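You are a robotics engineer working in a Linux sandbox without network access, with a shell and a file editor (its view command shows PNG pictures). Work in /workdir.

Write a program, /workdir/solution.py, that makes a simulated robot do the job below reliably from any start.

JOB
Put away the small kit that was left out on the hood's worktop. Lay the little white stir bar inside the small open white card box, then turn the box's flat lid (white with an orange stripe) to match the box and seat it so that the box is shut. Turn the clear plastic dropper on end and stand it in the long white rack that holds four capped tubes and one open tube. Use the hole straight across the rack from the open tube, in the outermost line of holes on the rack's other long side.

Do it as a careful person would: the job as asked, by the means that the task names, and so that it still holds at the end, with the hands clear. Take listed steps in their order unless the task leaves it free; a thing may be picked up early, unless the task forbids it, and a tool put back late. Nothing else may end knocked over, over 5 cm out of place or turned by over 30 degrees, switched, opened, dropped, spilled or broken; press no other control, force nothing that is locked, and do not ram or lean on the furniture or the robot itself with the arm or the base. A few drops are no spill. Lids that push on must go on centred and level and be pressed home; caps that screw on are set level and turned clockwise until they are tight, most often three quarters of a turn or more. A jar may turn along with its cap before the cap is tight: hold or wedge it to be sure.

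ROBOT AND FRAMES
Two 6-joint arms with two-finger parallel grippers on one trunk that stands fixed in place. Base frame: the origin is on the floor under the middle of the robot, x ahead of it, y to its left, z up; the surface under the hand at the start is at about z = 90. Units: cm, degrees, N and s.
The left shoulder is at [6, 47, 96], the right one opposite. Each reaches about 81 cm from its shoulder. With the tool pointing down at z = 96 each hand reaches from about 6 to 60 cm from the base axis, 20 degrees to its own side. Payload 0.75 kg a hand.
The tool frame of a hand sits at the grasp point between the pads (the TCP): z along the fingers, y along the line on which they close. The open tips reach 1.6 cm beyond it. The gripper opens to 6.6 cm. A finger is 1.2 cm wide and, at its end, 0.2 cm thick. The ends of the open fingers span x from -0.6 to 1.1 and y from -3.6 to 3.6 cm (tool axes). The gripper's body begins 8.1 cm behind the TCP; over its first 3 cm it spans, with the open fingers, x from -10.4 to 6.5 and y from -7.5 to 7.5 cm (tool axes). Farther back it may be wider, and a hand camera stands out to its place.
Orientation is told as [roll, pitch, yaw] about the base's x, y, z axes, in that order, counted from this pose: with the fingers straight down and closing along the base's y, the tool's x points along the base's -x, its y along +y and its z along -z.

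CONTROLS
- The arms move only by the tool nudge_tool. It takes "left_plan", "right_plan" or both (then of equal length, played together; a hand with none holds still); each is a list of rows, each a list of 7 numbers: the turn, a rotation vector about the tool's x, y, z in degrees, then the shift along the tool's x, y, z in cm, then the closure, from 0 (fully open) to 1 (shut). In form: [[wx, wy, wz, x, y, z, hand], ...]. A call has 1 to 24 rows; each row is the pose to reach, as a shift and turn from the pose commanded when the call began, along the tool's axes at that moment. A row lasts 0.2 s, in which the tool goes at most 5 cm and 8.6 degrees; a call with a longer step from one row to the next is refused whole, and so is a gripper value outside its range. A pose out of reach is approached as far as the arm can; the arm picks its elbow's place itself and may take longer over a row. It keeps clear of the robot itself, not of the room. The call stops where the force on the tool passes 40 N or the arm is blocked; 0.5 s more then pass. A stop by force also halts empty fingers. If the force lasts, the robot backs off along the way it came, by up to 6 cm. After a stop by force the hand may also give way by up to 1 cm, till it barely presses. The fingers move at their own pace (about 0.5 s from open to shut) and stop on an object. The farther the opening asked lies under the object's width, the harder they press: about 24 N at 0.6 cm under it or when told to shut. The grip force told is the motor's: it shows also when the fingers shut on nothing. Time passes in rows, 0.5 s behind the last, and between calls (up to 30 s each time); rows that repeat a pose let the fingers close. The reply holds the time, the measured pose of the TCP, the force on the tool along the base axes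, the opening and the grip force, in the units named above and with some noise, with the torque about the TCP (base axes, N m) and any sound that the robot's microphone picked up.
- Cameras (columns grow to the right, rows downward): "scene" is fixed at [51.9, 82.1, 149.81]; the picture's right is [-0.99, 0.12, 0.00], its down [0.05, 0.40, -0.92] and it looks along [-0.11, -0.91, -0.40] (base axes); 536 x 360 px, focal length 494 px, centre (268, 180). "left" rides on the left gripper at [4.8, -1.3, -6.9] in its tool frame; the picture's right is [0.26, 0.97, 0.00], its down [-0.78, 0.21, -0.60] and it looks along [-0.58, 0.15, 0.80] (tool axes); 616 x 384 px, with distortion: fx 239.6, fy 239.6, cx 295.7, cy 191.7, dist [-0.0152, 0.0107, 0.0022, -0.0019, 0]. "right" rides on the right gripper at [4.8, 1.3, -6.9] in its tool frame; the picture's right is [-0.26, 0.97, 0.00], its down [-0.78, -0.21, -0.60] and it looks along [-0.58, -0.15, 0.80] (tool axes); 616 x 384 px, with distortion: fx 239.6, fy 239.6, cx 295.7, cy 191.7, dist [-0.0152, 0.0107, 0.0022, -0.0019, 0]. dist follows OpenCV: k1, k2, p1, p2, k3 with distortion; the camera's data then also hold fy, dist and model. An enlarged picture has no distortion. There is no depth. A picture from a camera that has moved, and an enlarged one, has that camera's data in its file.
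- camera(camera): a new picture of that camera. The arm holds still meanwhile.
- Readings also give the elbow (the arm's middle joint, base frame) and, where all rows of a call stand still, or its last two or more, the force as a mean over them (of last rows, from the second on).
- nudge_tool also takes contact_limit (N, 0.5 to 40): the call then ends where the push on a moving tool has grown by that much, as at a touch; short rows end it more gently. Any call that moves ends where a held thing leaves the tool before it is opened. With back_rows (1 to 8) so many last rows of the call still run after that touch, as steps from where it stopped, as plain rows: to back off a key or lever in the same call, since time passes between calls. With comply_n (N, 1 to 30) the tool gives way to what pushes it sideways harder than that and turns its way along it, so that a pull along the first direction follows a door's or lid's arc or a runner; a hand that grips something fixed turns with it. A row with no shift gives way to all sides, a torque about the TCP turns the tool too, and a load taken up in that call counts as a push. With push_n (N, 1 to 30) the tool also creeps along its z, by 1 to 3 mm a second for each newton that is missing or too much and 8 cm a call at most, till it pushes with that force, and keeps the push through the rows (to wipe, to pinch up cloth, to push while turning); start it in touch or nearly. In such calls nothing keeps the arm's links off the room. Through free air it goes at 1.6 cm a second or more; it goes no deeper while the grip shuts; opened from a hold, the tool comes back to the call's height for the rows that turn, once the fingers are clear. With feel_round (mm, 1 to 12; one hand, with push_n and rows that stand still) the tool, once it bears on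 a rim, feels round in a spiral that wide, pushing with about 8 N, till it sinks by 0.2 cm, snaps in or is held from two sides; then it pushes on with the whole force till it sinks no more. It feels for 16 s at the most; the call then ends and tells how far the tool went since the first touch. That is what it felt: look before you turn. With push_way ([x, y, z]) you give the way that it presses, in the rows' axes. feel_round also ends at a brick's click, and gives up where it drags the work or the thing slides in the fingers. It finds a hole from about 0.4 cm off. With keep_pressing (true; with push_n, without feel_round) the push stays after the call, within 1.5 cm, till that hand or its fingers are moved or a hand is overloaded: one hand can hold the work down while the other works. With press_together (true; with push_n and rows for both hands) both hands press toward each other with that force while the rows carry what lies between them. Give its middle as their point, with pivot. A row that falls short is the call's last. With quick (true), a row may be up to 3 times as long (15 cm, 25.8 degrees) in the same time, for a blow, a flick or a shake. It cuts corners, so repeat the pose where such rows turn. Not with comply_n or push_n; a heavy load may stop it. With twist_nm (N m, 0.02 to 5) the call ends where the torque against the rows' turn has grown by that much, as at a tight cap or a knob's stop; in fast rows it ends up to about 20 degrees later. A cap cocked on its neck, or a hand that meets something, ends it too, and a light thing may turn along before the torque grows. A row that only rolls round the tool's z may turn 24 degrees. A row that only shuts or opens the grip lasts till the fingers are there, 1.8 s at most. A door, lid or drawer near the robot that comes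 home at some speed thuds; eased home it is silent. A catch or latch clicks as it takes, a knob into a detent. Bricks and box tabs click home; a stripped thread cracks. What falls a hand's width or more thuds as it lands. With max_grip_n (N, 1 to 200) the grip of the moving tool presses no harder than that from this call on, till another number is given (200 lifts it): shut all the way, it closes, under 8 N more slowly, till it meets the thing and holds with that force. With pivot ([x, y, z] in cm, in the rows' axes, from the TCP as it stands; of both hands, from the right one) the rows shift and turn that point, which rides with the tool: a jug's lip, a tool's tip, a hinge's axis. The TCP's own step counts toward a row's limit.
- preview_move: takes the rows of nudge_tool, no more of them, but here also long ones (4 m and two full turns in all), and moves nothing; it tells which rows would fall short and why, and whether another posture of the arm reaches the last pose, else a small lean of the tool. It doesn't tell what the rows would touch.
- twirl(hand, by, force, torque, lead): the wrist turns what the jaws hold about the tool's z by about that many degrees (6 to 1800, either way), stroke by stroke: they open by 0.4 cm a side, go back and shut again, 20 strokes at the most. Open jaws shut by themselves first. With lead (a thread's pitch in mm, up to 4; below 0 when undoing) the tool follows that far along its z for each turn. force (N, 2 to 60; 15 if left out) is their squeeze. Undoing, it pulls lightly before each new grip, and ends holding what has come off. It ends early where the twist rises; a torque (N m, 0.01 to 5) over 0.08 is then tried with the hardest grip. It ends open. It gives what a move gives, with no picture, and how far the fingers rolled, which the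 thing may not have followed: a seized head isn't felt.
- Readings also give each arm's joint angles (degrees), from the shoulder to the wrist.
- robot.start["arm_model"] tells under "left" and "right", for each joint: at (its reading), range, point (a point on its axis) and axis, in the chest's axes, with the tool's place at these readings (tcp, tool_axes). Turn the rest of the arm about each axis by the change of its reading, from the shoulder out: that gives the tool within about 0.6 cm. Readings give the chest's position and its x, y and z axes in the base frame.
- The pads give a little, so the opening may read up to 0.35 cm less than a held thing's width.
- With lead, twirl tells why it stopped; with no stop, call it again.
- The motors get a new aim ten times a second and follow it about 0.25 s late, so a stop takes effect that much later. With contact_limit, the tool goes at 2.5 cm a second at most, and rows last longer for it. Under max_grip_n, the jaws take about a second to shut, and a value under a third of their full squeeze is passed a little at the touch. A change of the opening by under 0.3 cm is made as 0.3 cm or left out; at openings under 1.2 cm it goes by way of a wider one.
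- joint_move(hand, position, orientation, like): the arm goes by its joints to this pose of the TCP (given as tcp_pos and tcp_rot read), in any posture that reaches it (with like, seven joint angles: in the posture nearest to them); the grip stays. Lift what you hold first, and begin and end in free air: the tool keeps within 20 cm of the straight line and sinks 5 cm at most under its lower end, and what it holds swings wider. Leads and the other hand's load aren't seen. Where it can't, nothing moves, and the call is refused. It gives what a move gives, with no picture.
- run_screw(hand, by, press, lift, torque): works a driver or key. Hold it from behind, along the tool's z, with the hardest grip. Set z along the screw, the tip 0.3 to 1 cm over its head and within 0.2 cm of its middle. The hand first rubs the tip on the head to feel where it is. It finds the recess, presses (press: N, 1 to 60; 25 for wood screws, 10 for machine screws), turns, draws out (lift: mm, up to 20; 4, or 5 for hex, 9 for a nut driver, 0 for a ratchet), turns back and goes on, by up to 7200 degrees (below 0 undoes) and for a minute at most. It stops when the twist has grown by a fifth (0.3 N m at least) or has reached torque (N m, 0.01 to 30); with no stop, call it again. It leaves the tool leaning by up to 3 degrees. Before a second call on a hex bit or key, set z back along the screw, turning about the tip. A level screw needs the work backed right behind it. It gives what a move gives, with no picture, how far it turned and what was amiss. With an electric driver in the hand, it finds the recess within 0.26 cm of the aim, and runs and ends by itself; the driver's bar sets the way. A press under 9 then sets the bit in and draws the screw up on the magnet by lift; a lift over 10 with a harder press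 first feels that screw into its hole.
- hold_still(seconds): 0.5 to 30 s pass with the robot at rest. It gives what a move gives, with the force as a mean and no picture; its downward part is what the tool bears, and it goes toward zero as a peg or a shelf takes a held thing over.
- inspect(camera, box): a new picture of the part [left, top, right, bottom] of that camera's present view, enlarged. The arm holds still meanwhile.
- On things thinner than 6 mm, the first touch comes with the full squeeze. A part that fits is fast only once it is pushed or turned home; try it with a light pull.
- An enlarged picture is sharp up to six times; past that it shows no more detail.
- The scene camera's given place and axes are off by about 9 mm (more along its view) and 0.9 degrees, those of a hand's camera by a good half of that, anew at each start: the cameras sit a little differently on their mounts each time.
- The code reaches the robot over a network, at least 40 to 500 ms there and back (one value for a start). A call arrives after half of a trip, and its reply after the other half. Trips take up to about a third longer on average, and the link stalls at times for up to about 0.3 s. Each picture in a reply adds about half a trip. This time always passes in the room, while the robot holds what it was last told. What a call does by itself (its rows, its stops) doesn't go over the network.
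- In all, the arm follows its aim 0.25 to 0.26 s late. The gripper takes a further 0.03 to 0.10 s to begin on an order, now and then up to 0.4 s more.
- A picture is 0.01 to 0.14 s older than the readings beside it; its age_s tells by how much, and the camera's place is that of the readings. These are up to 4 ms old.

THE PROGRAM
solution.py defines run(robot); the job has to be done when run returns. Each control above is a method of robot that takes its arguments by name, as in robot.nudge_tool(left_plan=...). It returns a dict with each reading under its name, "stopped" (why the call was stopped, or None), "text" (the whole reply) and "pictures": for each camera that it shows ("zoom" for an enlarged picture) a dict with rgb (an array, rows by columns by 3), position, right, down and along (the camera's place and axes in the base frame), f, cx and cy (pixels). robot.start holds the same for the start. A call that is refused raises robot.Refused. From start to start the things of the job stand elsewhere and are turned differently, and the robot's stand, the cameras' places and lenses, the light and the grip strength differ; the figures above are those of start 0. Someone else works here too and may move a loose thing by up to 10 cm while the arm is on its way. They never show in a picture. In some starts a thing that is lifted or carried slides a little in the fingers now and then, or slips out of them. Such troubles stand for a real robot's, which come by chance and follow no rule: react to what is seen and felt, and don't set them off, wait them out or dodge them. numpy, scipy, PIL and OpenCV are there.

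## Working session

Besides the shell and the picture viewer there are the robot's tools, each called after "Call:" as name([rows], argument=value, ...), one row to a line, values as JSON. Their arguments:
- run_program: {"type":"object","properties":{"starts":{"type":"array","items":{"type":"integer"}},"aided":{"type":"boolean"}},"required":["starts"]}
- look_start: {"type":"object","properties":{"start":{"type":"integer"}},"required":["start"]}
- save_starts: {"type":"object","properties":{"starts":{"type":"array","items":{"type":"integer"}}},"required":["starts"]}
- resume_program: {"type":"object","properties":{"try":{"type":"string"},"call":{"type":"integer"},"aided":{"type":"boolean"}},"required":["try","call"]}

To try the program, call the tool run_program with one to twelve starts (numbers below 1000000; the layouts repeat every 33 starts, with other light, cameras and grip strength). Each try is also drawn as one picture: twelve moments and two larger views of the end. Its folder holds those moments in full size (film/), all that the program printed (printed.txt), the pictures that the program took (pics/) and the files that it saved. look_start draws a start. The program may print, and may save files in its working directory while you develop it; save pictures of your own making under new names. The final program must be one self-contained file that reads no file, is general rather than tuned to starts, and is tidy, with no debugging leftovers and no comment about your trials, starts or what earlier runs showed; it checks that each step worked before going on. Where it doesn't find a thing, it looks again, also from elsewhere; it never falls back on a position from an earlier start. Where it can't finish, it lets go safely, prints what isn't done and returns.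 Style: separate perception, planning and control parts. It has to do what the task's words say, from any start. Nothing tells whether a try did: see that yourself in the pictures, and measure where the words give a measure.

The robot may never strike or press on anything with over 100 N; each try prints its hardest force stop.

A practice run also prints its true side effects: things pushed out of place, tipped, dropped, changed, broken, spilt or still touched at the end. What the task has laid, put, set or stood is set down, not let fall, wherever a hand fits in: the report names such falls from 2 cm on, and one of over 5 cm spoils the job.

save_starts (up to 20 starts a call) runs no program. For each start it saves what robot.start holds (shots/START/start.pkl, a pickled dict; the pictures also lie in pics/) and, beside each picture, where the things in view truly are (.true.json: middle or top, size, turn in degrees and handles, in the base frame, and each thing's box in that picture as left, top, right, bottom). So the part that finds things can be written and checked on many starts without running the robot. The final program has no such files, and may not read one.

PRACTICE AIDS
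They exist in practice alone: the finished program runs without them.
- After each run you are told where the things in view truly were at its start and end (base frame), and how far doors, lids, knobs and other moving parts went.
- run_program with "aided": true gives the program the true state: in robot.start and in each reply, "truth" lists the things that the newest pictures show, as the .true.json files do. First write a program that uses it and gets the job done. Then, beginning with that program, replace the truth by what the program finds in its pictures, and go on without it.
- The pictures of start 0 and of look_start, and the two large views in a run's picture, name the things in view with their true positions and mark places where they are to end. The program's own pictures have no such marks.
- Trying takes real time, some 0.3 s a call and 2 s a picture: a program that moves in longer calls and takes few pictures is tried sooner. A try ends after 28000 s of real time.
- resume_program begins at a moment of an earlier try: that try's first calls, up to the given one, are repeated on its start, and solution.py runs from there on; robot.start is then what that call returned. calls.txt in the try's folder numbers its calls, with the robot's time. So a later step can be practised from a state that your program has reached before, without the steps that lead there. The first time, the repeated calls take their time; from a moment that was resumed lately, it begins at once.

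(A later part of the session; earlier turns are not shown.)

```bash
cd /workdir; cat src/p3*.py
```

```text
# ----------------------------------------------------------------------------------------------
# Perception 2: what the things look like, and how they are found and measured in one picture
# ----------------------------------------------------------------------------------------------

def flat(x, y, yaw, lift=0.0):
    """The pose of a thing that lies level, its underside `lift` above the worktop."""
    return pose(turn(2, yaw), np.stack(np.broadcast_arrays(x, y, TABLE + lift), -1))


def row(start, end, count=4):
    return np.linspace(start, end, count)


def ring(radius, first=0.0, last=330.0, count=12):
    return radius * turn(2, np.linspace(first, last, count))[:, :2, 0]


def sides(length, width):
    """The four sides of a rectangle: middle, half the side as a vector, outward direction."""
    return [(out * np.dot(abs(out), [length, width, 0]) / 2,
             np.cross(UP, out) * np.dot(abs(out), [width, length, 0]) / 2, out)
            for out in (X, Y, -X, -Y)]


class Solid(NamedTuple):
    """An upright block, its sides rounded out by a radius that runs from its foot to its top."""
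    foot: np.ndarray
    size: tuple
    radius: tuple = (0.0, 0.0)
    margin: float = 0.0

    def distance(self, points):
        local = (points - self.foot[:3, 3]) @ self.foot[:3, :3]
        beyond = abs(local[..., :2]) - np.array(self.size[:2]) / 2
        side = (np.linalg.norm(np.maximum(beyond, 0), axis=-1) + np.minimum(beyond.max(-1), 0)
                - np.interp(local[..., 2], [0, self.size[2]], self.radius))
        over = local[..., 2] - self.size[2]
        return (np.hypot(np.maximum(side, 0), np.maximum(over, 0))
                + np.minimum(np.maximum(side, over), 0) - self.margin)

    def cloud(self, spacing=3.0):
        steps = [np.linspace(0, 1, 2 + int(s / spacing)) for s in self.size]
        points = (grid(*steps) - [0.5, 0.5, 0]) * self.size
        if max(self.radius):
            radii = np.interp(points[:, 2], [0, self.size[2]], self.radius)[:, None, None]
            points = points[:, None] + radii * np.c_[ring(1.0), np.zeros(12)]
        return apply(self.foot, points.reshape(-1, 3))


def block(T, x, y, z, radius=(0.0, 0.0), margin=0.0):
    """The solid that spans these ranges of frame T."""
    return Solid(T @ pose(None, [np.mean(x), np.mean(y), z[0]]), tuple(np.ptp([x, y, z], axis=1)),
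                 radius, margin)


class Probe(NamedTuple):
    """On a level plane through a thing, `inner` points outdo `outer` ones by about `contrast`."""
    channel: str
    height: float
    inner: np.ndarray
    outer: np.ndarray
    contrast: float
    least: float = 0.0
    weight: float = 1.0

    def vote(self, inner, outer):
        excess = inner - outer - self.least
        return excess / (abs(excess) + self.contrast)

    def points(self):
        level = np.r_[self.inner, self.outer]
        return np.c_[level, np.full(len(level), self.height)]


def side_probes(length, width, inset, outset, channel, height, contrast, centre=(0.0, 0.0)):
    """Probes along the sides of a rectangle, two to a long side."""
    probes = []
    for middle, half, out in sides(length, width):
        for part in ([(-0.8, -0.1), (0.1, 0.8)] if out[1] else [(-0.5, 0.5)]):
            line = (middle + row(*part)[:, None] * half)[:, :2] + centre
            probes.append(Probe(channel, height, line - inset * out[:2], line + outset * out[:2],
                                contrast))
    return probes


class Shape:
    """A thing's looks. Its frame lies in the middle of its underside, x along its length."""
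    name, size, period, probes = "", (0.0, 0.0, 0.0), 180.0, []
    yaw_step, play, sure, lead = 5.0, 0.0, 0.45, np.zeros(3)

    def edges(self, eye):
        return []

    def corners(self):
        length, width, height = self.size
        return grid([-length / 2, length / 2], [-width / 2, width / 2], [0, height])

    def solids(self, T):
        return [Solid(T, self.size, margin=0.2)]

    def cloud(self):
        return np.concatenate([solid.cloud(1.2) for solid in self.solids(np.eye(4))])


class Lid(Shape):
    name, size, period = "lid", (7.2, 4.2, 0.3), 360.0
    STRIPE, STRIPE_AT = (6.4, 1.0), 1.3
    probes = (side_probes(*STRIPE, 0.45, 0.7, "orange", 0.3, 25, (0, STRIPE_AT))
              + [p for p in side_probes(*size[:2], 0.45, 0.7, "bright", 0.3, 15)
                 if p.inner[:, 1].min() < 1])

    def edges(self, eye):
        top = self.size[2] * UP
        edges = [Edge(middle - half + top + self.STRIPE_AT * Y,
                      middle + half + top + self.STRIPE_AT * Y, out, "orange")
                 for middle, half, out in sides(*self.STRIPE)]
        for middle, half, out in sides(*self.size[:2]):
            seen = max(0.0, unit(eye - middle) @ out)
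            level = top / 2 if seen else top
            edges.append(Edge(middle - 0.9 * half + level, middle + 0.9 * half + level, out,
                              slack=0.02 + 0.15 * seen))
        return edges


class Box(Shape):
    name, size = "box", (7.0, 4.0, 2.7)
    WALL = 0.3
    RIM = np.concatenate([
        middle + row(-0.8, 0.8, 7 + 6 * abs(int(out[1])))[:, None, None] * half + np.outer([0, -0.4, 0.45], out)
        for middle, half, out in sides(6.7, 3.7)]) + size[2] * UP
    probes = (side_probes(6.7, 3.7, 0.0, 0.6, "bright", 2.7, 10)
              + side_probes(6.7, 3.7, 0.0, -0.5, "bright", 2.7, 10))

    def edges(self, eye):
        top, edges = self.size[2] * UP, []
        faces = [(eye - middle) @ out > 0 for middle, _, out in sides(*self.size[:2])]
        for i, (middle, half, out) in enumerate(sides(*self.size[:2])):
            inner = middle - self.WALL * out + top
            edges.append(Edge(inner - 0.7 * half, inner + 0.7 * half, -out, slack=0.04))
            if unit(eye - middle) @ out > 0.25:
                edges.append(Edge(middle - 0.8 * half, middle + 0.8 * half, out, slack=0.08))
            elif not faces[i]:
                edges.append(Edge(middle - 0.8 * half + top, middle + 0.8 * half + top, out))
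            if faces[i] != faces[(i + 1) % 4]:
                corner = middle + half
                away = unit(np.cross(UP, corner - eye))
                edges.append(Edge(corner + 0.25 * top, corner + 0.9 * top,
                                  away * np.sign(away @ (out + unit(half))), slack=0.06))
        return edges

    def rim_vote(self, picture, T):
        """How much the visible part of the open rim stands out near pose T; None if too little shows."""
        shifts = grid(row(-0.3, 0.3, 7), row(-0.3, 0.3, 7), [0])
        points = apply(T, self.RIM + shifts[:, None, None])
        shown = picture.shows(points).all((0, 2))
        bright = picture.sample(picture.channel("bright"), picture.project(points))[:, shown]
        excess = bright[..., 0] - bright[..., 1:].max(-1)
        return np.mean(excess / (abs(excess) + 10), axis=1).max() if shown.sum() >= 3 else None

    def content(self, picture, T):
        """The area (cm2) of the opening in which something shows nearly as bright as the rim."""
        opening = grid(row(-3.0, 3.0, 41), row(-1.5, 1.5, 21), [self.size[2]])
        inside, rim = (picture.sample(picture.channel("bright"), picture.project(apply(T, points)))
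                       for points in (opening, self.RIM[:, 0]))
        return 18.0 * np.mean(inside > 0.35 * np.median(inside) + 0.65 * np.median(rim))


class Rod(Shape):
    """A round thing about the x of its `axis` frame, with straight stretches and round ends."""
    axis, channel, stretches, ends = np.eye(4), "bright", [], []

    def edges(self, eye):
        eye, edges = apply(inverse(self.axis), eye), []
        across = unit(np.cross(X, eye))
        for start, end, radius in self.stretches:
            edges += [Edge(start * X + radius * out, end * X + radius * out, out, self.channel, 0.04)
                      for out in (across, -across)]
        for place, radius in self.ends:
            out = unit(np.cross(across, place * X - eye))
            out *= np.sign(out[0] * place)
            tip = place * X + radius * out
            half = max(0.1, 0.35 * radius) * across
            edges.append(Edge(tip - half, tip + half, out, self.channel, 0.08, reach=2.0))
        return [edge.moved(self.axis) for edge in edges]


class Bar(Rod):
    name, size, axis = "stir bar", (3.8, 1.0, 1.0), pose(None, 0.5 * UP)
    stretches, ends = [(-1.3, 1.3, 0.5)], [(-1.4, 0.5), (1.4, 0.5)]
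    probes = [Probe("bright", 0.5, row((s * 1.0, 0), (s * 1.5, 0), 2),
                    row((s * 2.6, -0.3), (s * 2.6, 0.3), 3), 35, weight=2) for s in (-1, 1)] + [
        Probe("bright", 0.5, row((x - 0.4, 0), (x + 0.4, 0), 3),
              row((x - 0.4, y), (x + 0.4, y), 3), 35) for x in (-1.1, 0, 1.1) for y in (-1.05, 1.05)]


class Dropper(Rod):
    """Its tip lies toward +x."""
    name, size, period, channel = "dropper", (15.5, 1.3, 1.3), 360.0, "pale"
    axis, yaw_step, play = pose(turn(1, 1.7), 0.53 * UP), 2.5, 3.5
    stretches = [(-6.6, -4.2, 0.64), (-2.6, 0.0, 0.35), (0.0, 1.8, 0.32), (1.8, 3.6, 0.28),
                 (3.6, 5.4, 0.23), (5.4, 7.2, 0.18)]
    ends, TIP = [(-7.1, 0.6), (7.55, 0.15)], 7.7
    lead = apply(axis, TIP * X)
    probes = [Probe("pale", 0.55, row((start, s * inner), (end, s * inner), 6),
                    row((start, s * outer), (end, s * outer), 6), 10)
              for start, end, inner, outer in [(-7.0, -5.6, 0.4, 1.2), (-5.4, -4.0, 0.4, 1.2),
                                               (-2.8, -0.2, 0.1, 0.8), (0.0, 2.6, 0.1, 0.8),
                                               (2.8, 4.8, 0.0, 0.65), (5.0, 7.0, 0.0, 0.55)]
              for s in (-1, 1)]
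    probes += [Probe("pale", 0.55, row((-7.1, -0.3), (-7.1, 0.3)), row((-8.4, -0.3), (-8.4, 0.3)), 10),
               Probe("pale", 0.55, row((6.4, 0), (7.2, 0)), row((8.1, 0), (8.9, 0)), 6),
               Probe("pale", 0.55, grid([-4.6, -4.2], [-0.5, 0.5]), grid([-2.6, -2.2], [-0.6, 0.6]), 6)]

    def solids(self, T):
        return [block(T, (-7.75, -3.2), (-0.65, 0.65), (0, 1.4), margin=0.2),
                block(T, (-3.2, 7.75), (-0.4, 0.4), (0, 1.0), margin=0.2)]


class Rack(Shape):
    """The line of holes with the tubes lies toward +y."""
    name, size, period, yaw_step, sure = "rack", (23.6, 8.3, 5.2), 360.0, 4.0, 0.55
    PITCH, FLOOR, CAPS = 1.9, 0.5, {7: "red", 8: "blue", 9: "blue", 10: "red"}

    def __init__(self):
        self.probes, self.wires = [], []
        for column, colour in self.CAPS.items():
            cap = self.hole(column, 3)[:2]
            for first in (0, 180):
                inner = cap + ring(0.55, first, first + 135, 4)
                if colour == "red":
                    probe = Probe(colour, 9.9, inner, cap + ring(1.6, first + 20, first + 160, 4), 10, 30, 4)
                else:
                    probe = Probe(colour, 9.9, inner, np.array([self.hole(c, 3)[:2] for c in (7, 10)]), 60)
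                self.probes.append(probe)
        top = self.size[2] - 0.05
        for column in np.arange(2.5, 10):
            self.wires.append(Edge(self.hole(column, -0.4, top), self.hole(column, 2.4, top), X,
                                   slack=0.05, ridge=0.3))
        for line, first in grid([-0.5, 0.5, 1.5, 2.5], [2.5, 6.0]):
            self.wires.append(Edge(self.hole(first, line, top), self.hole(first + 3.5, line, top), Y,
                                   slack=0.07, ridge=0.3))
        for wire in self.wires[::2] + self.wires[9::2]:
            line, beside = row(wire.start, wire.end, 5)[:, :2], 0.45 * wire.outward[:2]
            self.probes.append(Probe("bright", top, line, np.r_[line - beside, line + beside], 20))

    def hole(self, column, line, height=0.0):
        return np.array([(column - 5.5) * self.PITCH, (line - 1.5) * self.PITCH, height])

    def edges(self, eye):
        return self.wires

    def corners(self):
        return np.r_[grid([-6, 10], [-4.2, 4.2], [5.2]), grid([0, 10], [3.8], [10.6])]

    def solids(self, T):
        return [Solid(T, self.size, margin=0.3), block(T, (-2, 10), (1.9, 3.8), (0, 10.6), margin=0.8)]

    def tubes(self, picture, T):
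        """For each uncapped hole in the tubes' line, how much a pale upright band stands in it."""
        found = np.zeros(12)
        for column in set(range(12)) - set(self.CAPS):
            axis = apply(T, row(self.hole(column, 3, 5.4), self.hole(column, 3, 8.2), 12))
            points = axis + np.array([-0.95, -0.3, 0, 0.3, 0.95])[:, None, None] * T[:3, 0]
            facing = unit(np.cross(UP, picture.eye - axis[0])) @ T[:3, 0]
            if facing > 0.8 and picture.shows(points).all():
                pale = picture.sample(picture.channel("pale"), picture.project(points))
                found[column] = np.mean(np.tanh((pale[1:4].mean(0) - pale[[0, 4]].max(0)) / 30))
        return found


class Hood:
    """The hood's fixtures, placed by the flask of cyan liquid that stands on the hotplate."""
    WORK = np.array([[-15.0, 7.0], [15.0, 46.0]])
    LIQUID = np.concatenate([np.c_[ring(radius, 0, 350, 36), np.full(36, height)]
                             for radius, height in [(6.3, 10.3), (4.3, 18.7)]])

    def __init__(self, T, doubt):
        self.pose, self.doubt = T, doubt

    @classmethod
    def likeness(cls, picture, T):
        """The area (cm2) of the flask's outline that is cyan, less the area that is not."""
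        pixels = picture.project(apply(T, cls.LIQUID))
        pixels = pixels[pixels[:, 0] > NOWHERE]
        if len(pixels) < 3:
            return 0.0
        inside = np.zeros_like(picture.free, np.uint8)
        cv2.fillConvexPoly(inside, cv2.convexHull(np.rint(16 * pixels).astype(np.int32)), 1, shift=4)
        inside = (inside > 0) & (picture.free > 0)
        votes = np.clip((picture.channel("cyan")[inside] - 15) / 12, -0.7, 1)
        return votes.sum() / picture.scale(T[:3, 3] + 14 * UP) ** 2

    @classmethod
    def find(cls, pictures, doubt, near=None):
        """The hood as these pictures show it, or None."""
        def support(T):
            return sum(cls.likeness(picture, T) for picture in pictures)

        starts = [] if near is None else [near]
        for picture in pictures if near is None else []:
            for blob in blobs(picture, "cyan", 30, 200):
                x, y, _ = picture.at_height(blob.mean(0), TABLE + 14)
                starts += [flat(x, y, 0.0)] if 25 < x < 65 and abs(y) < 80 else []
        fits = []
        for T in starts:
            for step in (3, 3, 1.5, 1.5, 0.7, 0.7, 0.3, 0.3):
                T = max(shifted(T, step * grid([0, -1, 1], [0, -1, 1], [0])), key=support)
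            fits.append(T)
        best = max(fits, key=support, default=None)
        return cls(best, doubt) if fits and support(best) > 30 else None

    def area(self):
        return self.pose[:2, 3] + self.WORK

    def patches(self, with_rack):
        """Parts of the worktop, each as points, that one picture apiece can cover."""
        parts = [((-14, -1), (10, 25)), ((-14, -1), (25, 40)), ((-2, 11), (25, 40)), ((-2, 11), (10, 25))]
        patches = [grid(np.linspace(*x, 3), np.linspace(*y, 3), [0]) for x, y in parts]
        patches += [grid([14, 22], [11, 18, 25], [5, 10])] if with_rack else []
        return [apply(self.pose, patch) for patch in patches]

    def blanket(self, far, height):
        """A layer over the work area that stands for things not yet found."""
        return block(self.pose, (self.WORK[0, 0], far), self.WORK[:, 1], (0, height))

    def fixtures(self):
        """Hotplate, flask, thermometer and stand, then the hood's post and its sill."""
        T, axis = self.pose, (0, 0)
        return [block(T, (-15.1, 8.7), (-7.9, 7.5), (0, 7.8), margin=0.8),
                block(T, axis, axis, (0, 10), (7.6, 7.6), 0.8),
                block(T, axis, axis, (10, 13), (6.6, 6.6), 1.2),
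                block(T, axis, axis, (13, 25), (6.6, 2.2), 1.5),
                block(T, axis, axis, (25, 42), (2.2, 2.2), 1.5),
                block(T, (0, 9), (-1.5, 1.5), (33, 42), margin=1.5),
                block(T, (7.5, 7.5), axis, (0, 50), (0.8, 0.8), 1.5),
                block(T, (-19.4, -16.0), (40.5, 43.4), (0, 90), margin=1.5),
                block(T, (-23, -16), (-20, 60), (0, 0.6))]

    def solids(self):
        """The fixtures, and the other apparatus behind the rack and to both sides of the work."""
        T = self.pose
        others = [block(T, (24, 50), (-60, 100), (0, 80), margin=1.0),
                  block(T, (-16, 30), (-42, -19), (0, 36)),
                  block(T, (10, 30), (48, 100), (0, 16), margin=1.0)]
        return [s._replace(margin=s.margin + self.doubt) for s in self.fixtures() + others]


LID, BOX, BAR, DROPPER, RACK = Lid(), Box(), Bar(), Dropper(), Rack()


def share_shown(picture, shape, T):
    """The share of the shape's probes that the picture shows."""
    return np.average([picture.shows(apply(T, probe.points())).all() for probe in shape.probes],
                      weights=[probe.weight for probe in shape.probes])


class Match(NamedTuple):
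    """A place for a shape, the share of its probes that are in view there, and their mean vote."""
    pose: np.ndarray
    seen: float
    score: float


def spot(picture, shape, area, yaws, lift=0.0, handicap=None, benefit=0.1, step=0.15):
    """The best Match within `area` (two corners); a hidden probe's vote is `benefit`."""
    reach = int(np.ceil(max(np.linalg.norm(p.outer, axis=1).max() for p in shape.probes) / step)) + 1
    xs, ys = (low + step * np.arange(-reach, (high - low) / step + reach + 1)
              for low, high in np.transpose(area))
    floor = np.stack(np.meshgrid(xs, ys, indexing="ij"), -1)
    inside = np.s_[reach:-reach, reach:-reach]
    planes = {}
    for channel, height in {(p.channel, p.height) for p in shape.probes}:
        pixels = picture.project(np.dstack([floor, np.full(floor.shape[:2], TABLE + lift + height)]))
        values = cv2.GaussianBlur(picture.sample(picture.channel(channel), pixels), (0, 0), 0.6)
        planes[channel, height] = np.where(picture.sample(picture.free, pixels, 0) > 0.99, values,
                                           np.float32(np.nan))
    rows, columns = floor[inside].shape[:2]
    handicap = 0.0 if handicap is None else handicap(floor[inside])

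    def mean(plane, points):
        return sum(plane[i:i + rows, j:j + columns]
                   for i, j in reach + np.rint(points / step).astype(int)) / len(points)

    best, match, count = -np.inf, None, sum(probe.weight for probe in shape.probes)
    for yaw in yaws:
        back, total, seen = turn(2, yaw)[:2, :2].T, 0.0, 0.0
        for probe in shape.probes:
            plane = planes[probe.channel, probe.height]
            vote = probe.weight * probe.vote(mean(plane, probe.inner @ back), mean(plane, probe.outer @ back))
            shown = np.isfinite(vote)
            total, seen = total + np.where(shown, vote, 0), seen + np.float32(probe.weight) * shown
        merit = (total + benefit * (count - seen)) / count - handicap
        i = np.unravel_index(merit.argmax(), merit.shape)
        if merit[i] > best:
            best = merit[i]
            match = Match(flat(*floor[inside][i], yaw, lift), seen[i] / count, total[i] / max(seen[i], 1))
    return match


def spot_near(picture, shape, T, slack, sweep=10.0):
    """The best Match within `slack` cm and `sweep` degrees of pose T."""
    centre, slack = T[:2, 3], max(slack, shape.play)
    yaws = heading(T[:, 0]) + np.linspace(-sweep, sweep, 1 + 2 * round(2 * sweep / shape.yaw_step))
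    return spot(picture, shape, [centre - slack, centre + slack], yaws, T[2, 3] - TABLE,
                lambda xy: 0.04 * ((xy - centre) ** 2).sum(-1) / slack ** 2, benefit=0.6)


def trace(picture, shape, T, freedom, reaches, axes=np.eye(3)):
    """Measure the shape's edges near pose T, refitting T after each pass: (marks, pose)."""
    marks, first = Marks.join([]), T
    for reach in reaches:
        pixels = max(1.5, reach * float(picture.scale(T[:3, 3])))
        found = [measure_edge(picture, edge.moved(T), pixels * edge.reach)
                 for edge in shape.edges(apply(inverse(T), picture.eye))]
        marks = Marks.join([f[0] for f in found if f]).moved(inverse(T))
        T = fit_pose(marks, picture.pose, first, freedom, axes)
    return marks, T


def scores(picture, shape, poses):
    """The mean vote of the shape's probes at each of these poses; a hidden probe's vote is small."""
    votes = []
    for probe in shape.probes:
        pixels = picture.project(apply(poses, probe.points()))
        inner, outer = np.hsplit(picture.sample(picture.channel(probe.channel), pixels), [len(probe.inner)])
        shown = (picture.sample(picture.free, pixels, outside=0) > 0.99).all(1)
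        votes.append(np.where(shown, probe.vote(inner.mean(1), outer.mean(1)), 0.25))
    return np.average(votes, axis=0, weights=[probe.weight for probe in shape.probes])


def centred(held, pinched):
    """A held thing's pose in the tool's frame, once the fingers have drawn this point between them."""
    across = held[:3, np.argmax(abs(held[1, :2]))]
    axis = np.cross(across, Y * np.sign(across[1]))
    rotation = from_rotvec(np.degrees(axis[2]) * UP) @ held[:3, :3]
    return pose(rotation, apply(held, pinched) * [1, 0, 1] - rotation @ pinched)


def trace_held_lid(picture, held):
    """The lid's pose between the fingers, near `held`; the picture is placed in the tool's frame."""
    x, z, pitch = grid(row(-0.9, 0.9, 7), row(-0.6, 0.6, 5), row(-24, 24, 9)).T
    slid = pose(turn(1, pitch), TIPS + np.c_[x, 0 * x, z]) @ pose(None, -TIPS) @ held
    merit = scores(picture, LID, slid) - 0.05 * (x ** 2 + z ** 2 + (pitch / 15) ** 2)
    T = trace(picture, LID, slid[merit.argmax()], [0.3, 0.03, 0.2, 0.5, 3.0, 1.0], (0.4, 0.25, 0.15))[1]
    print("held", x[merit.argmax()], z[merit.argmax()], pitch[merit.argmax()], difference(T, held).round(2), scores(picture, LID, np.array([held, T])))
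    return T


def trace_held_dropper(picture, held):
    """The same for the dropper, of which the camera can only tell how it sits sideways."""
    along = held[:3, 0]
    axes = np.stack([along, unit(np.cross(np.cross(along, Y), along)), unit(np.cross(along, Y))], 1)
    T = trace(picture, DROPPER, held, [0.01, 0.1, 0.01, 0.01, 0.01, 2.5], (0.4, 0.25, 0.15), axes)[1]
    print("held", (difference(T, held).reshape(2, 3) @ axes).ravel().round(2), scores(picture, DROPPER, np.array([held, T])))
    return T


def finger_edges(opening):
    """The straight parts of the open fingers' outlines, in the tool's frame."""
    edges = []
    for s in (-1, 1):
        back, front, outer, back_root, outer_root = (
            np.array([x, s * (opening / 2 + y), z]) for x, y, z in
            [(-0.19, 0, 1.6), (0.8, 0, 1.6), (0.8, 0.19, 1.6), (-1.43, 0.34, -2), (1.33, 1.31, -1)])
        edges += [Edge(back, back_root, X, slack=0.005), Edge(back, front, -UP, slack=0.005),
                  Edge(outer, outer_root, -X, slack=0.005)]
    return edges


def trace_fingers(picture, mount, opening, search):
    """Marks of the fingers in the tool's frame; with `search` the mount may be a cm or two off."""
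    placed, picture.pose, edges = picture.pose, mount, finger_edges(opening)
    zoom = picture.focal[0] / 240
    if search:
        shifts, support = grid(*[np.arange(-45, 46, 1.5) / 240] * 2), 0.0
        shade = np.log(picture.channel("bright") + 20)
        for edge in edges:
            _, plane, normal = edge_samples(picture, edge, 12)
            beside, on = (picture.sample(shade, picture.pixel(plane + shifts[:, None] + s * normal))
                          for s in (-0.01, 0.01))
            support = support + np.clip(beside - on, 0, 0.7).sum(1)
        picture.pose = shifted(mount, -9.5 * mount[:3, :2] @ shifts[support.argmax()])
    for reach in (12, 6, 3, 2) if search else (3,):
        found = [measure_edge(picture, edge, reach * zoom, masked=False) for edge in edges]
        marks = Marks.join([f[0] for f in found if f and f[1] > 10])
        tool = fit_pose(marks, mount, mount @ inverse(picture.pose), [1, 1, 1, 0.3, 0.3, 0.3])
        picture.pose = inverse(tool) @ mount
    picture.pose = placed
    return marks
```

```bash
cd /workdir; cat src/p4*.py
```

```text
# ----------------------------------------------------------------------------------------------
# Perception 3: one estimate of the arm's errors, the cameras' mounts and the things' places
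# ----------------------------------------------------------------------------------------------

class View:
    """One standstill of the arm, with its joints as read; none for the fixed scene camera."""

    def __init__(self, joints=None):
        self.joints, self.wobble = joints, np.zeros(6)


class Stay:
    """One stay of a thing in one place."""

    def __init__(self, shape, T):
        self.shape, self.pose, self.first, self.confirmed = shape, T, T, False


class Sighting(NamedTuple):
    view: View
    stay: Stay
    marks: Marks


def by_camera(slope, thing, camera):
    """Turn a derivative by the thing's twist into one by the camera's twist."""
    lever = np.radians(np.cross(thing[:3, 3] - camera[:3, 3], slope[:, :3]))
    return -np.c_[slope[:, :3], slope[:, 3:] + lever]


class Estimate:
    """Fits the joints' offsets and sag, both cameras' errors and all stays to all sightings."""
    OFFSET, SAG, MOUNT, SCENE = np.s_[0:6], np.s_[6:12], np.s_[12:18], np.s_[18:24]
    SPREAD = np.array([1.2, 1.2, 1.5, 2.5, 2.5, 3.0] + [0.01, 0.04, 0.1, 0.3, 0.5, 0.01]
                      + [0.5] * 6 + [0.7] * 3 + [0.6] * 3)
    WOBBLE = np.array([0.025] * 3 + [0.06] * 3)
    ROAM = np.array([3.0, 3.0, 10.0])

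    def __init__(self, kinematics, hand_camera, scene_camera):
        self.kinematics, self.told_mount, self.told_scene = kinematics, hand_camera, scene_camera
        self.errors = np.zeros(len(self.SPREAD))
        self.scene = View()
        self.fingers = Marks.join([])
        self.sightings = []

    def true_joints(self, read, errors=None):
        errors = self.errors if errors is None else errors
        return read + errors[self.OFFSET] + errors[self.SAG] * self.kinematics.gravity(read)

    def read_joints(self, true):
        read = true - self.errors[self.OFFSET]
        return read + true - self.true_joints(read)

    def mount(self, errors=None):
        return displaced(self.told_mount, (self.errors if errors is None else errors)[self.MOUNT])

    def cameras(self, views, errors=None):
        errors = self.errors if errors is None else errors
        joints = np.array([np.zeros(6) if v.joints is None else v.joints for v in views])
        poses = self.kinematics.forward(self.true_joints(joints, errors)) @ self.mount(errors)
        poses[[v.joints is None for v in views]] = displaced(self.told_scene, errors[self.SCENE])
        return displaced(poses, [v.wobble for v in views])

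    def aim(self, picture):
        picture.pose = self.cameras([picture.view])[0]
        return picture

    def solve(self, softness=(30.0, 8.0, 3.0, 2.0, 2.0)):
        views = list(dict.fromkeys([self.scene] + [s.view for s in self.sightings]))
        stays = list(dict.fromkeys(s.stay for s in self.sightings))
        count = len(self.errors)
        spread = np.r_[self.SPREAD, np.tile(self.WOBBLE, len(views)), np.tile(self.ROAM, len(stays))]
        at = {v: count + 6 * i + np.arange(6) for i, v in enumerate(views)}
        at.update({s: count + 6 * len(views) + 3 * i + np.arange(3) for i, s in enumerate(stays)})
        level = [0, 1, 5]
        for soft in softness:
            cameras, mount = self.cameras(views), self.mount()
            chain = np.stack([difference(self.cameras(views, self.errors + 1e-3 * e), cameras)
                              for e in np.eye(count)], -1) / 1e-3
            misfit, slope = self.fingers.residuals(mount, np.eye(4))
            terms = [(np.arange(count)[self.MOUNT], by_camera(slope, np.eye(4), mount), misfit)]
            for view, stay, marks in self.sightings:
                i = views.index(view)
                misfit, slope = marks.residuals(cameras[i], stay.pose)
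                own = by_camera(slope, stay.pose, cameras[i])
                terms.append((np.r_[:count, at[view], at[stay]],
                              np.c_[own @ chain[i], own, slope[:, level]], misfit))
            state = np.concatenate([self.errors] + [v.wobble for v in views]
                                   + [difference(s.pose, s.first)[level] for s in stays])
            normal, gradient = np.diag(spread ** -2), state / spread ** 2
            for index, slope, misfit in terms:
                weighted = slope.T / (1 + (misfit / soft) ** 2)
                normal[np.ix_(index, index)] += weighted @ slope
                gradient[index] += weighted @ misfit
            step = -np.linalg.solve(normal, gradient)
            self.errors = self.errors + step[:count]
            for view in views:
                view.wobble = view.wobble + step[at[view]]
            for stay in stays:
                stay.pose = displaced(stay.pose, step[at[stay]] @ np.eye(6)[level])


class World:
    """Where the things are, as far as the pictures have shown."""
    LEVEL = np.array([1.0, 1.0, 0.0, 0.0, 0.0, 6.0])

    def __init__(self, estimate, hood):
        self.estimate, self.hood = estimate, hood
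        self.stays = {}
        self.missing = [LID, BOX, RACK, DROPPER, BAR]
        self.last_seen, self.refuted, self.extras = {}, [], []
        self.tube_votes = np.zeros(12)

    def pose(self, shape):
        if shape not in self.stays:
            raise Trouble(f"the {shape.name} is not where it was")
        return self.stays[shape].pose

    def put(self, shape, T):
        self.remove(shape)
        self.stays[shape] = Stay(shape, T)

    def remove(self, shape):
        self.stays.pop(shape, None)
        self.missing = [other for other in self.missing if other is not shape]

    def lose(self, shape, near):
        self.remove(shape)
        self.missing.append(shape)
        self.last_seen[shape] = flat(*near[:2, 3], heading(near[:, 0]))
        if shape is RACK:
            self.tube_votes[:] = 0

    def still(self, shape, T):
        """Whether the thing is known to be about in pose T."""
        return shape in self.stays and np.linalg.norm(
            apply(self.pose(shape), shape.corners()) - apply(T, shape.corners()), axis=1).max() < 1.2

    def things(self, *but):
        return [solid for shape, stay in self.stays.items() if shape not in but
                for solid in shape.solids(stay.pose)]

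    def solids(self, *but):
        """All that the arm has to keep clear of, save the given things."""
        solids = self.hood.solids() + self.things(*but) + self.extras
        if RACK in self.missing:
            solids.append(self.hood.blanket(26.0, 11.0))
        elif BOX in self.missing:
            solids.append(self.hood.blanket(15.0, 3.0))
        return solids

    def unhidden(self, picture, shape):
        """The picture without the parts that show other things."""
        others = self.hood.fixtures()
        for other, stay in self.stays.items():
            under = stay.pose[2, 3] < self.stays.get(shape, stay).pose[2, 3] - 1
            if other is not shape and not under:
                others += other.solids(stay.pose)
        return self.estimate.aim(picture).without([solid.cloud() for solid in others])

    def slack(self, view):
        """How far from its expected place a thing may appear, for want of calibration."""
        views = {s.view for s in self.estimate.sightings}
        if view.joints is None:
            return 1.2 if view in views else 5.0
        return np.interp(len(views), [1, 2, 5], [5.0, 3.5, 1.2])

    def follow(self, picture, shapes=None, trusted=True):
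        """Look for known things where they were, and return those that are seen.

        A trusted picture with a good view of a thing's place also tells that it has moved or gone.
        """
        fresh, movable, slack = [], [], self.slack(picture.view)
        for shape in [s for s in shapes or self.stays if s in self.stays]:
            stay, clear = self.stays[shape], self.unhidden(picture, shape)
            shown = share_shown(clear, shape, stay.pose)
            if shown < 0.3:
                continue
            match = spot_near(clear, shape, stay.pose, slack)
            if match.score > shape.sure and match.seen > (0.3 if slack < 2 else 0.6):
                tilt = 0.1 * slack
                marks, T = trace(clear, shape, match.pose, [0.4, 0.4, tilt, 6 * tilt, 6 * tilt, 3],
                                 (0.35, 0.2, 0.15))
                fresh += [Sighting(picture.view, stay, marks)] if len(marks.sigma) >= 4 else []
                if trusted and match.seen > 0.65:
                    movable.append(stay)
                    stay.confirmed = True
                if shape is RACK and match.seen > 0.9:
                    self.tube_votes += RACK.tubes(picture, T)
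            elif trusted and shown > 0.65 and match.score * match.seen < 0.8 * shape.sure * shown:
                self.lose(shape, stay.pose)
                self.refuted += [] if stay.confirmed else [(shape, stay.pose[:2, 3])]
        return [s.stay.shape for s in self.absorb(picture, fresh, movable)] if fresh else []

    def absorb(self, picture, fresh, movable):
        """Add sightings to the estimate. One that stands apart starts a new stay, or is left out."""
        old, kept = self.estimate.sightings, []
        self.estimate.sightings = old + fresh
        self.estimate.solve()
        self.estimate.aim(picture)
        for view, stay, marks in fresh:
            own, corners = fit_pose(marks, picture.pose, stay.pose, self.LEVEL), stay.shape.corners()
            apart = np.linalg.norm(apply(own, corners) - apply(stay.pose, corners), axis=1).max()
            if apart < 0.15 + 3.0 / picture.scale(own[:3, 3]):
                kept.append(Sighting(view, stay, marks))
            elif stay in movable:
                self.put(stay.shape, own)
                kept.append(Sighting(view, self.stays[stay.shape], marks))
        self.estimate.sightings = old + kept
        self.estimate.solve((3.0, 2.0, 2.0))
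        self.estimate.aim(picture)
        return kept

    def candidate(self, clear, shape):
        """The likeliest place of a missing thing in one picture."""
        area = self.hood.area() + [[-4, -3], [10 if shape is RACK else 4, 8]]
        solids = self.hood.fixtures()[:1] + self.things(shape)
        wrong = [place for other, place in self.refuted if other is shape]

        def handicap(xy):
            points = np.dstack([xy, np.full(xy.shape[:2], TABLE + 0.1)])
            taken = np.min([solid.distance(points) + solid.margin for solid in solids], axis=0) < 0.3
            return taken + sum(0.25 * (np.linalg.norm(xy - place, axis=2) < 2.5) for place in wrong)

        return spot(clear, shape, area, np.arange(0, shape.period, shape.yaw_step),
                    handicap=handicap, step=0.18).pose

    def search(self, pictures, shapes=None):
        """Take up those missing things on which the pictures agree."""
        for shape in [s for s in shapes or self.missing if s in self.missing]:
            clears, best = [self.unhidden(picture, shape) for picture in pictures], (0.05, None)
            for T in [self.candidate(clear, shape) for clear in clears]:
                matches = [spot_near(c, shape, T, self.slack(c.view), 6.0) for c in clears]
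                votes = [m.seen ** 2 * (m.score - shape.sure) for m in matches]
                if sum(votes) > best[0] and max(m.seen for m in matches) > 0.6:
                    best = (sum(votes), matches[np.argmax(votes)].pose, np.argsort(votes)[::-1])
            if best[1] is not None:
                self.put(shape, best[1])
                for i in best[2]:
                    self.follow(pictures[i], [shape], trusted=False)

    def open_tube(self):
        """The rack's column that holds the open tube, or None while that is unclear."""
        second, first = np.argsort(self.tube_votes)[-2:]
        return first if self.tube_votes[first] > max(self.tube_votes[second], 0) + 0.6 else None

    def hole(self, height=RACK.FLOOR):
        """The middle of the hole straight across the rack from the open tube."""
        if self.open_tube() is None:
            raise Trouble("the open tube has not been made out")
        return apply(self.pose(RACK), RACK.hole(self.open_tube(), 0, height))
```

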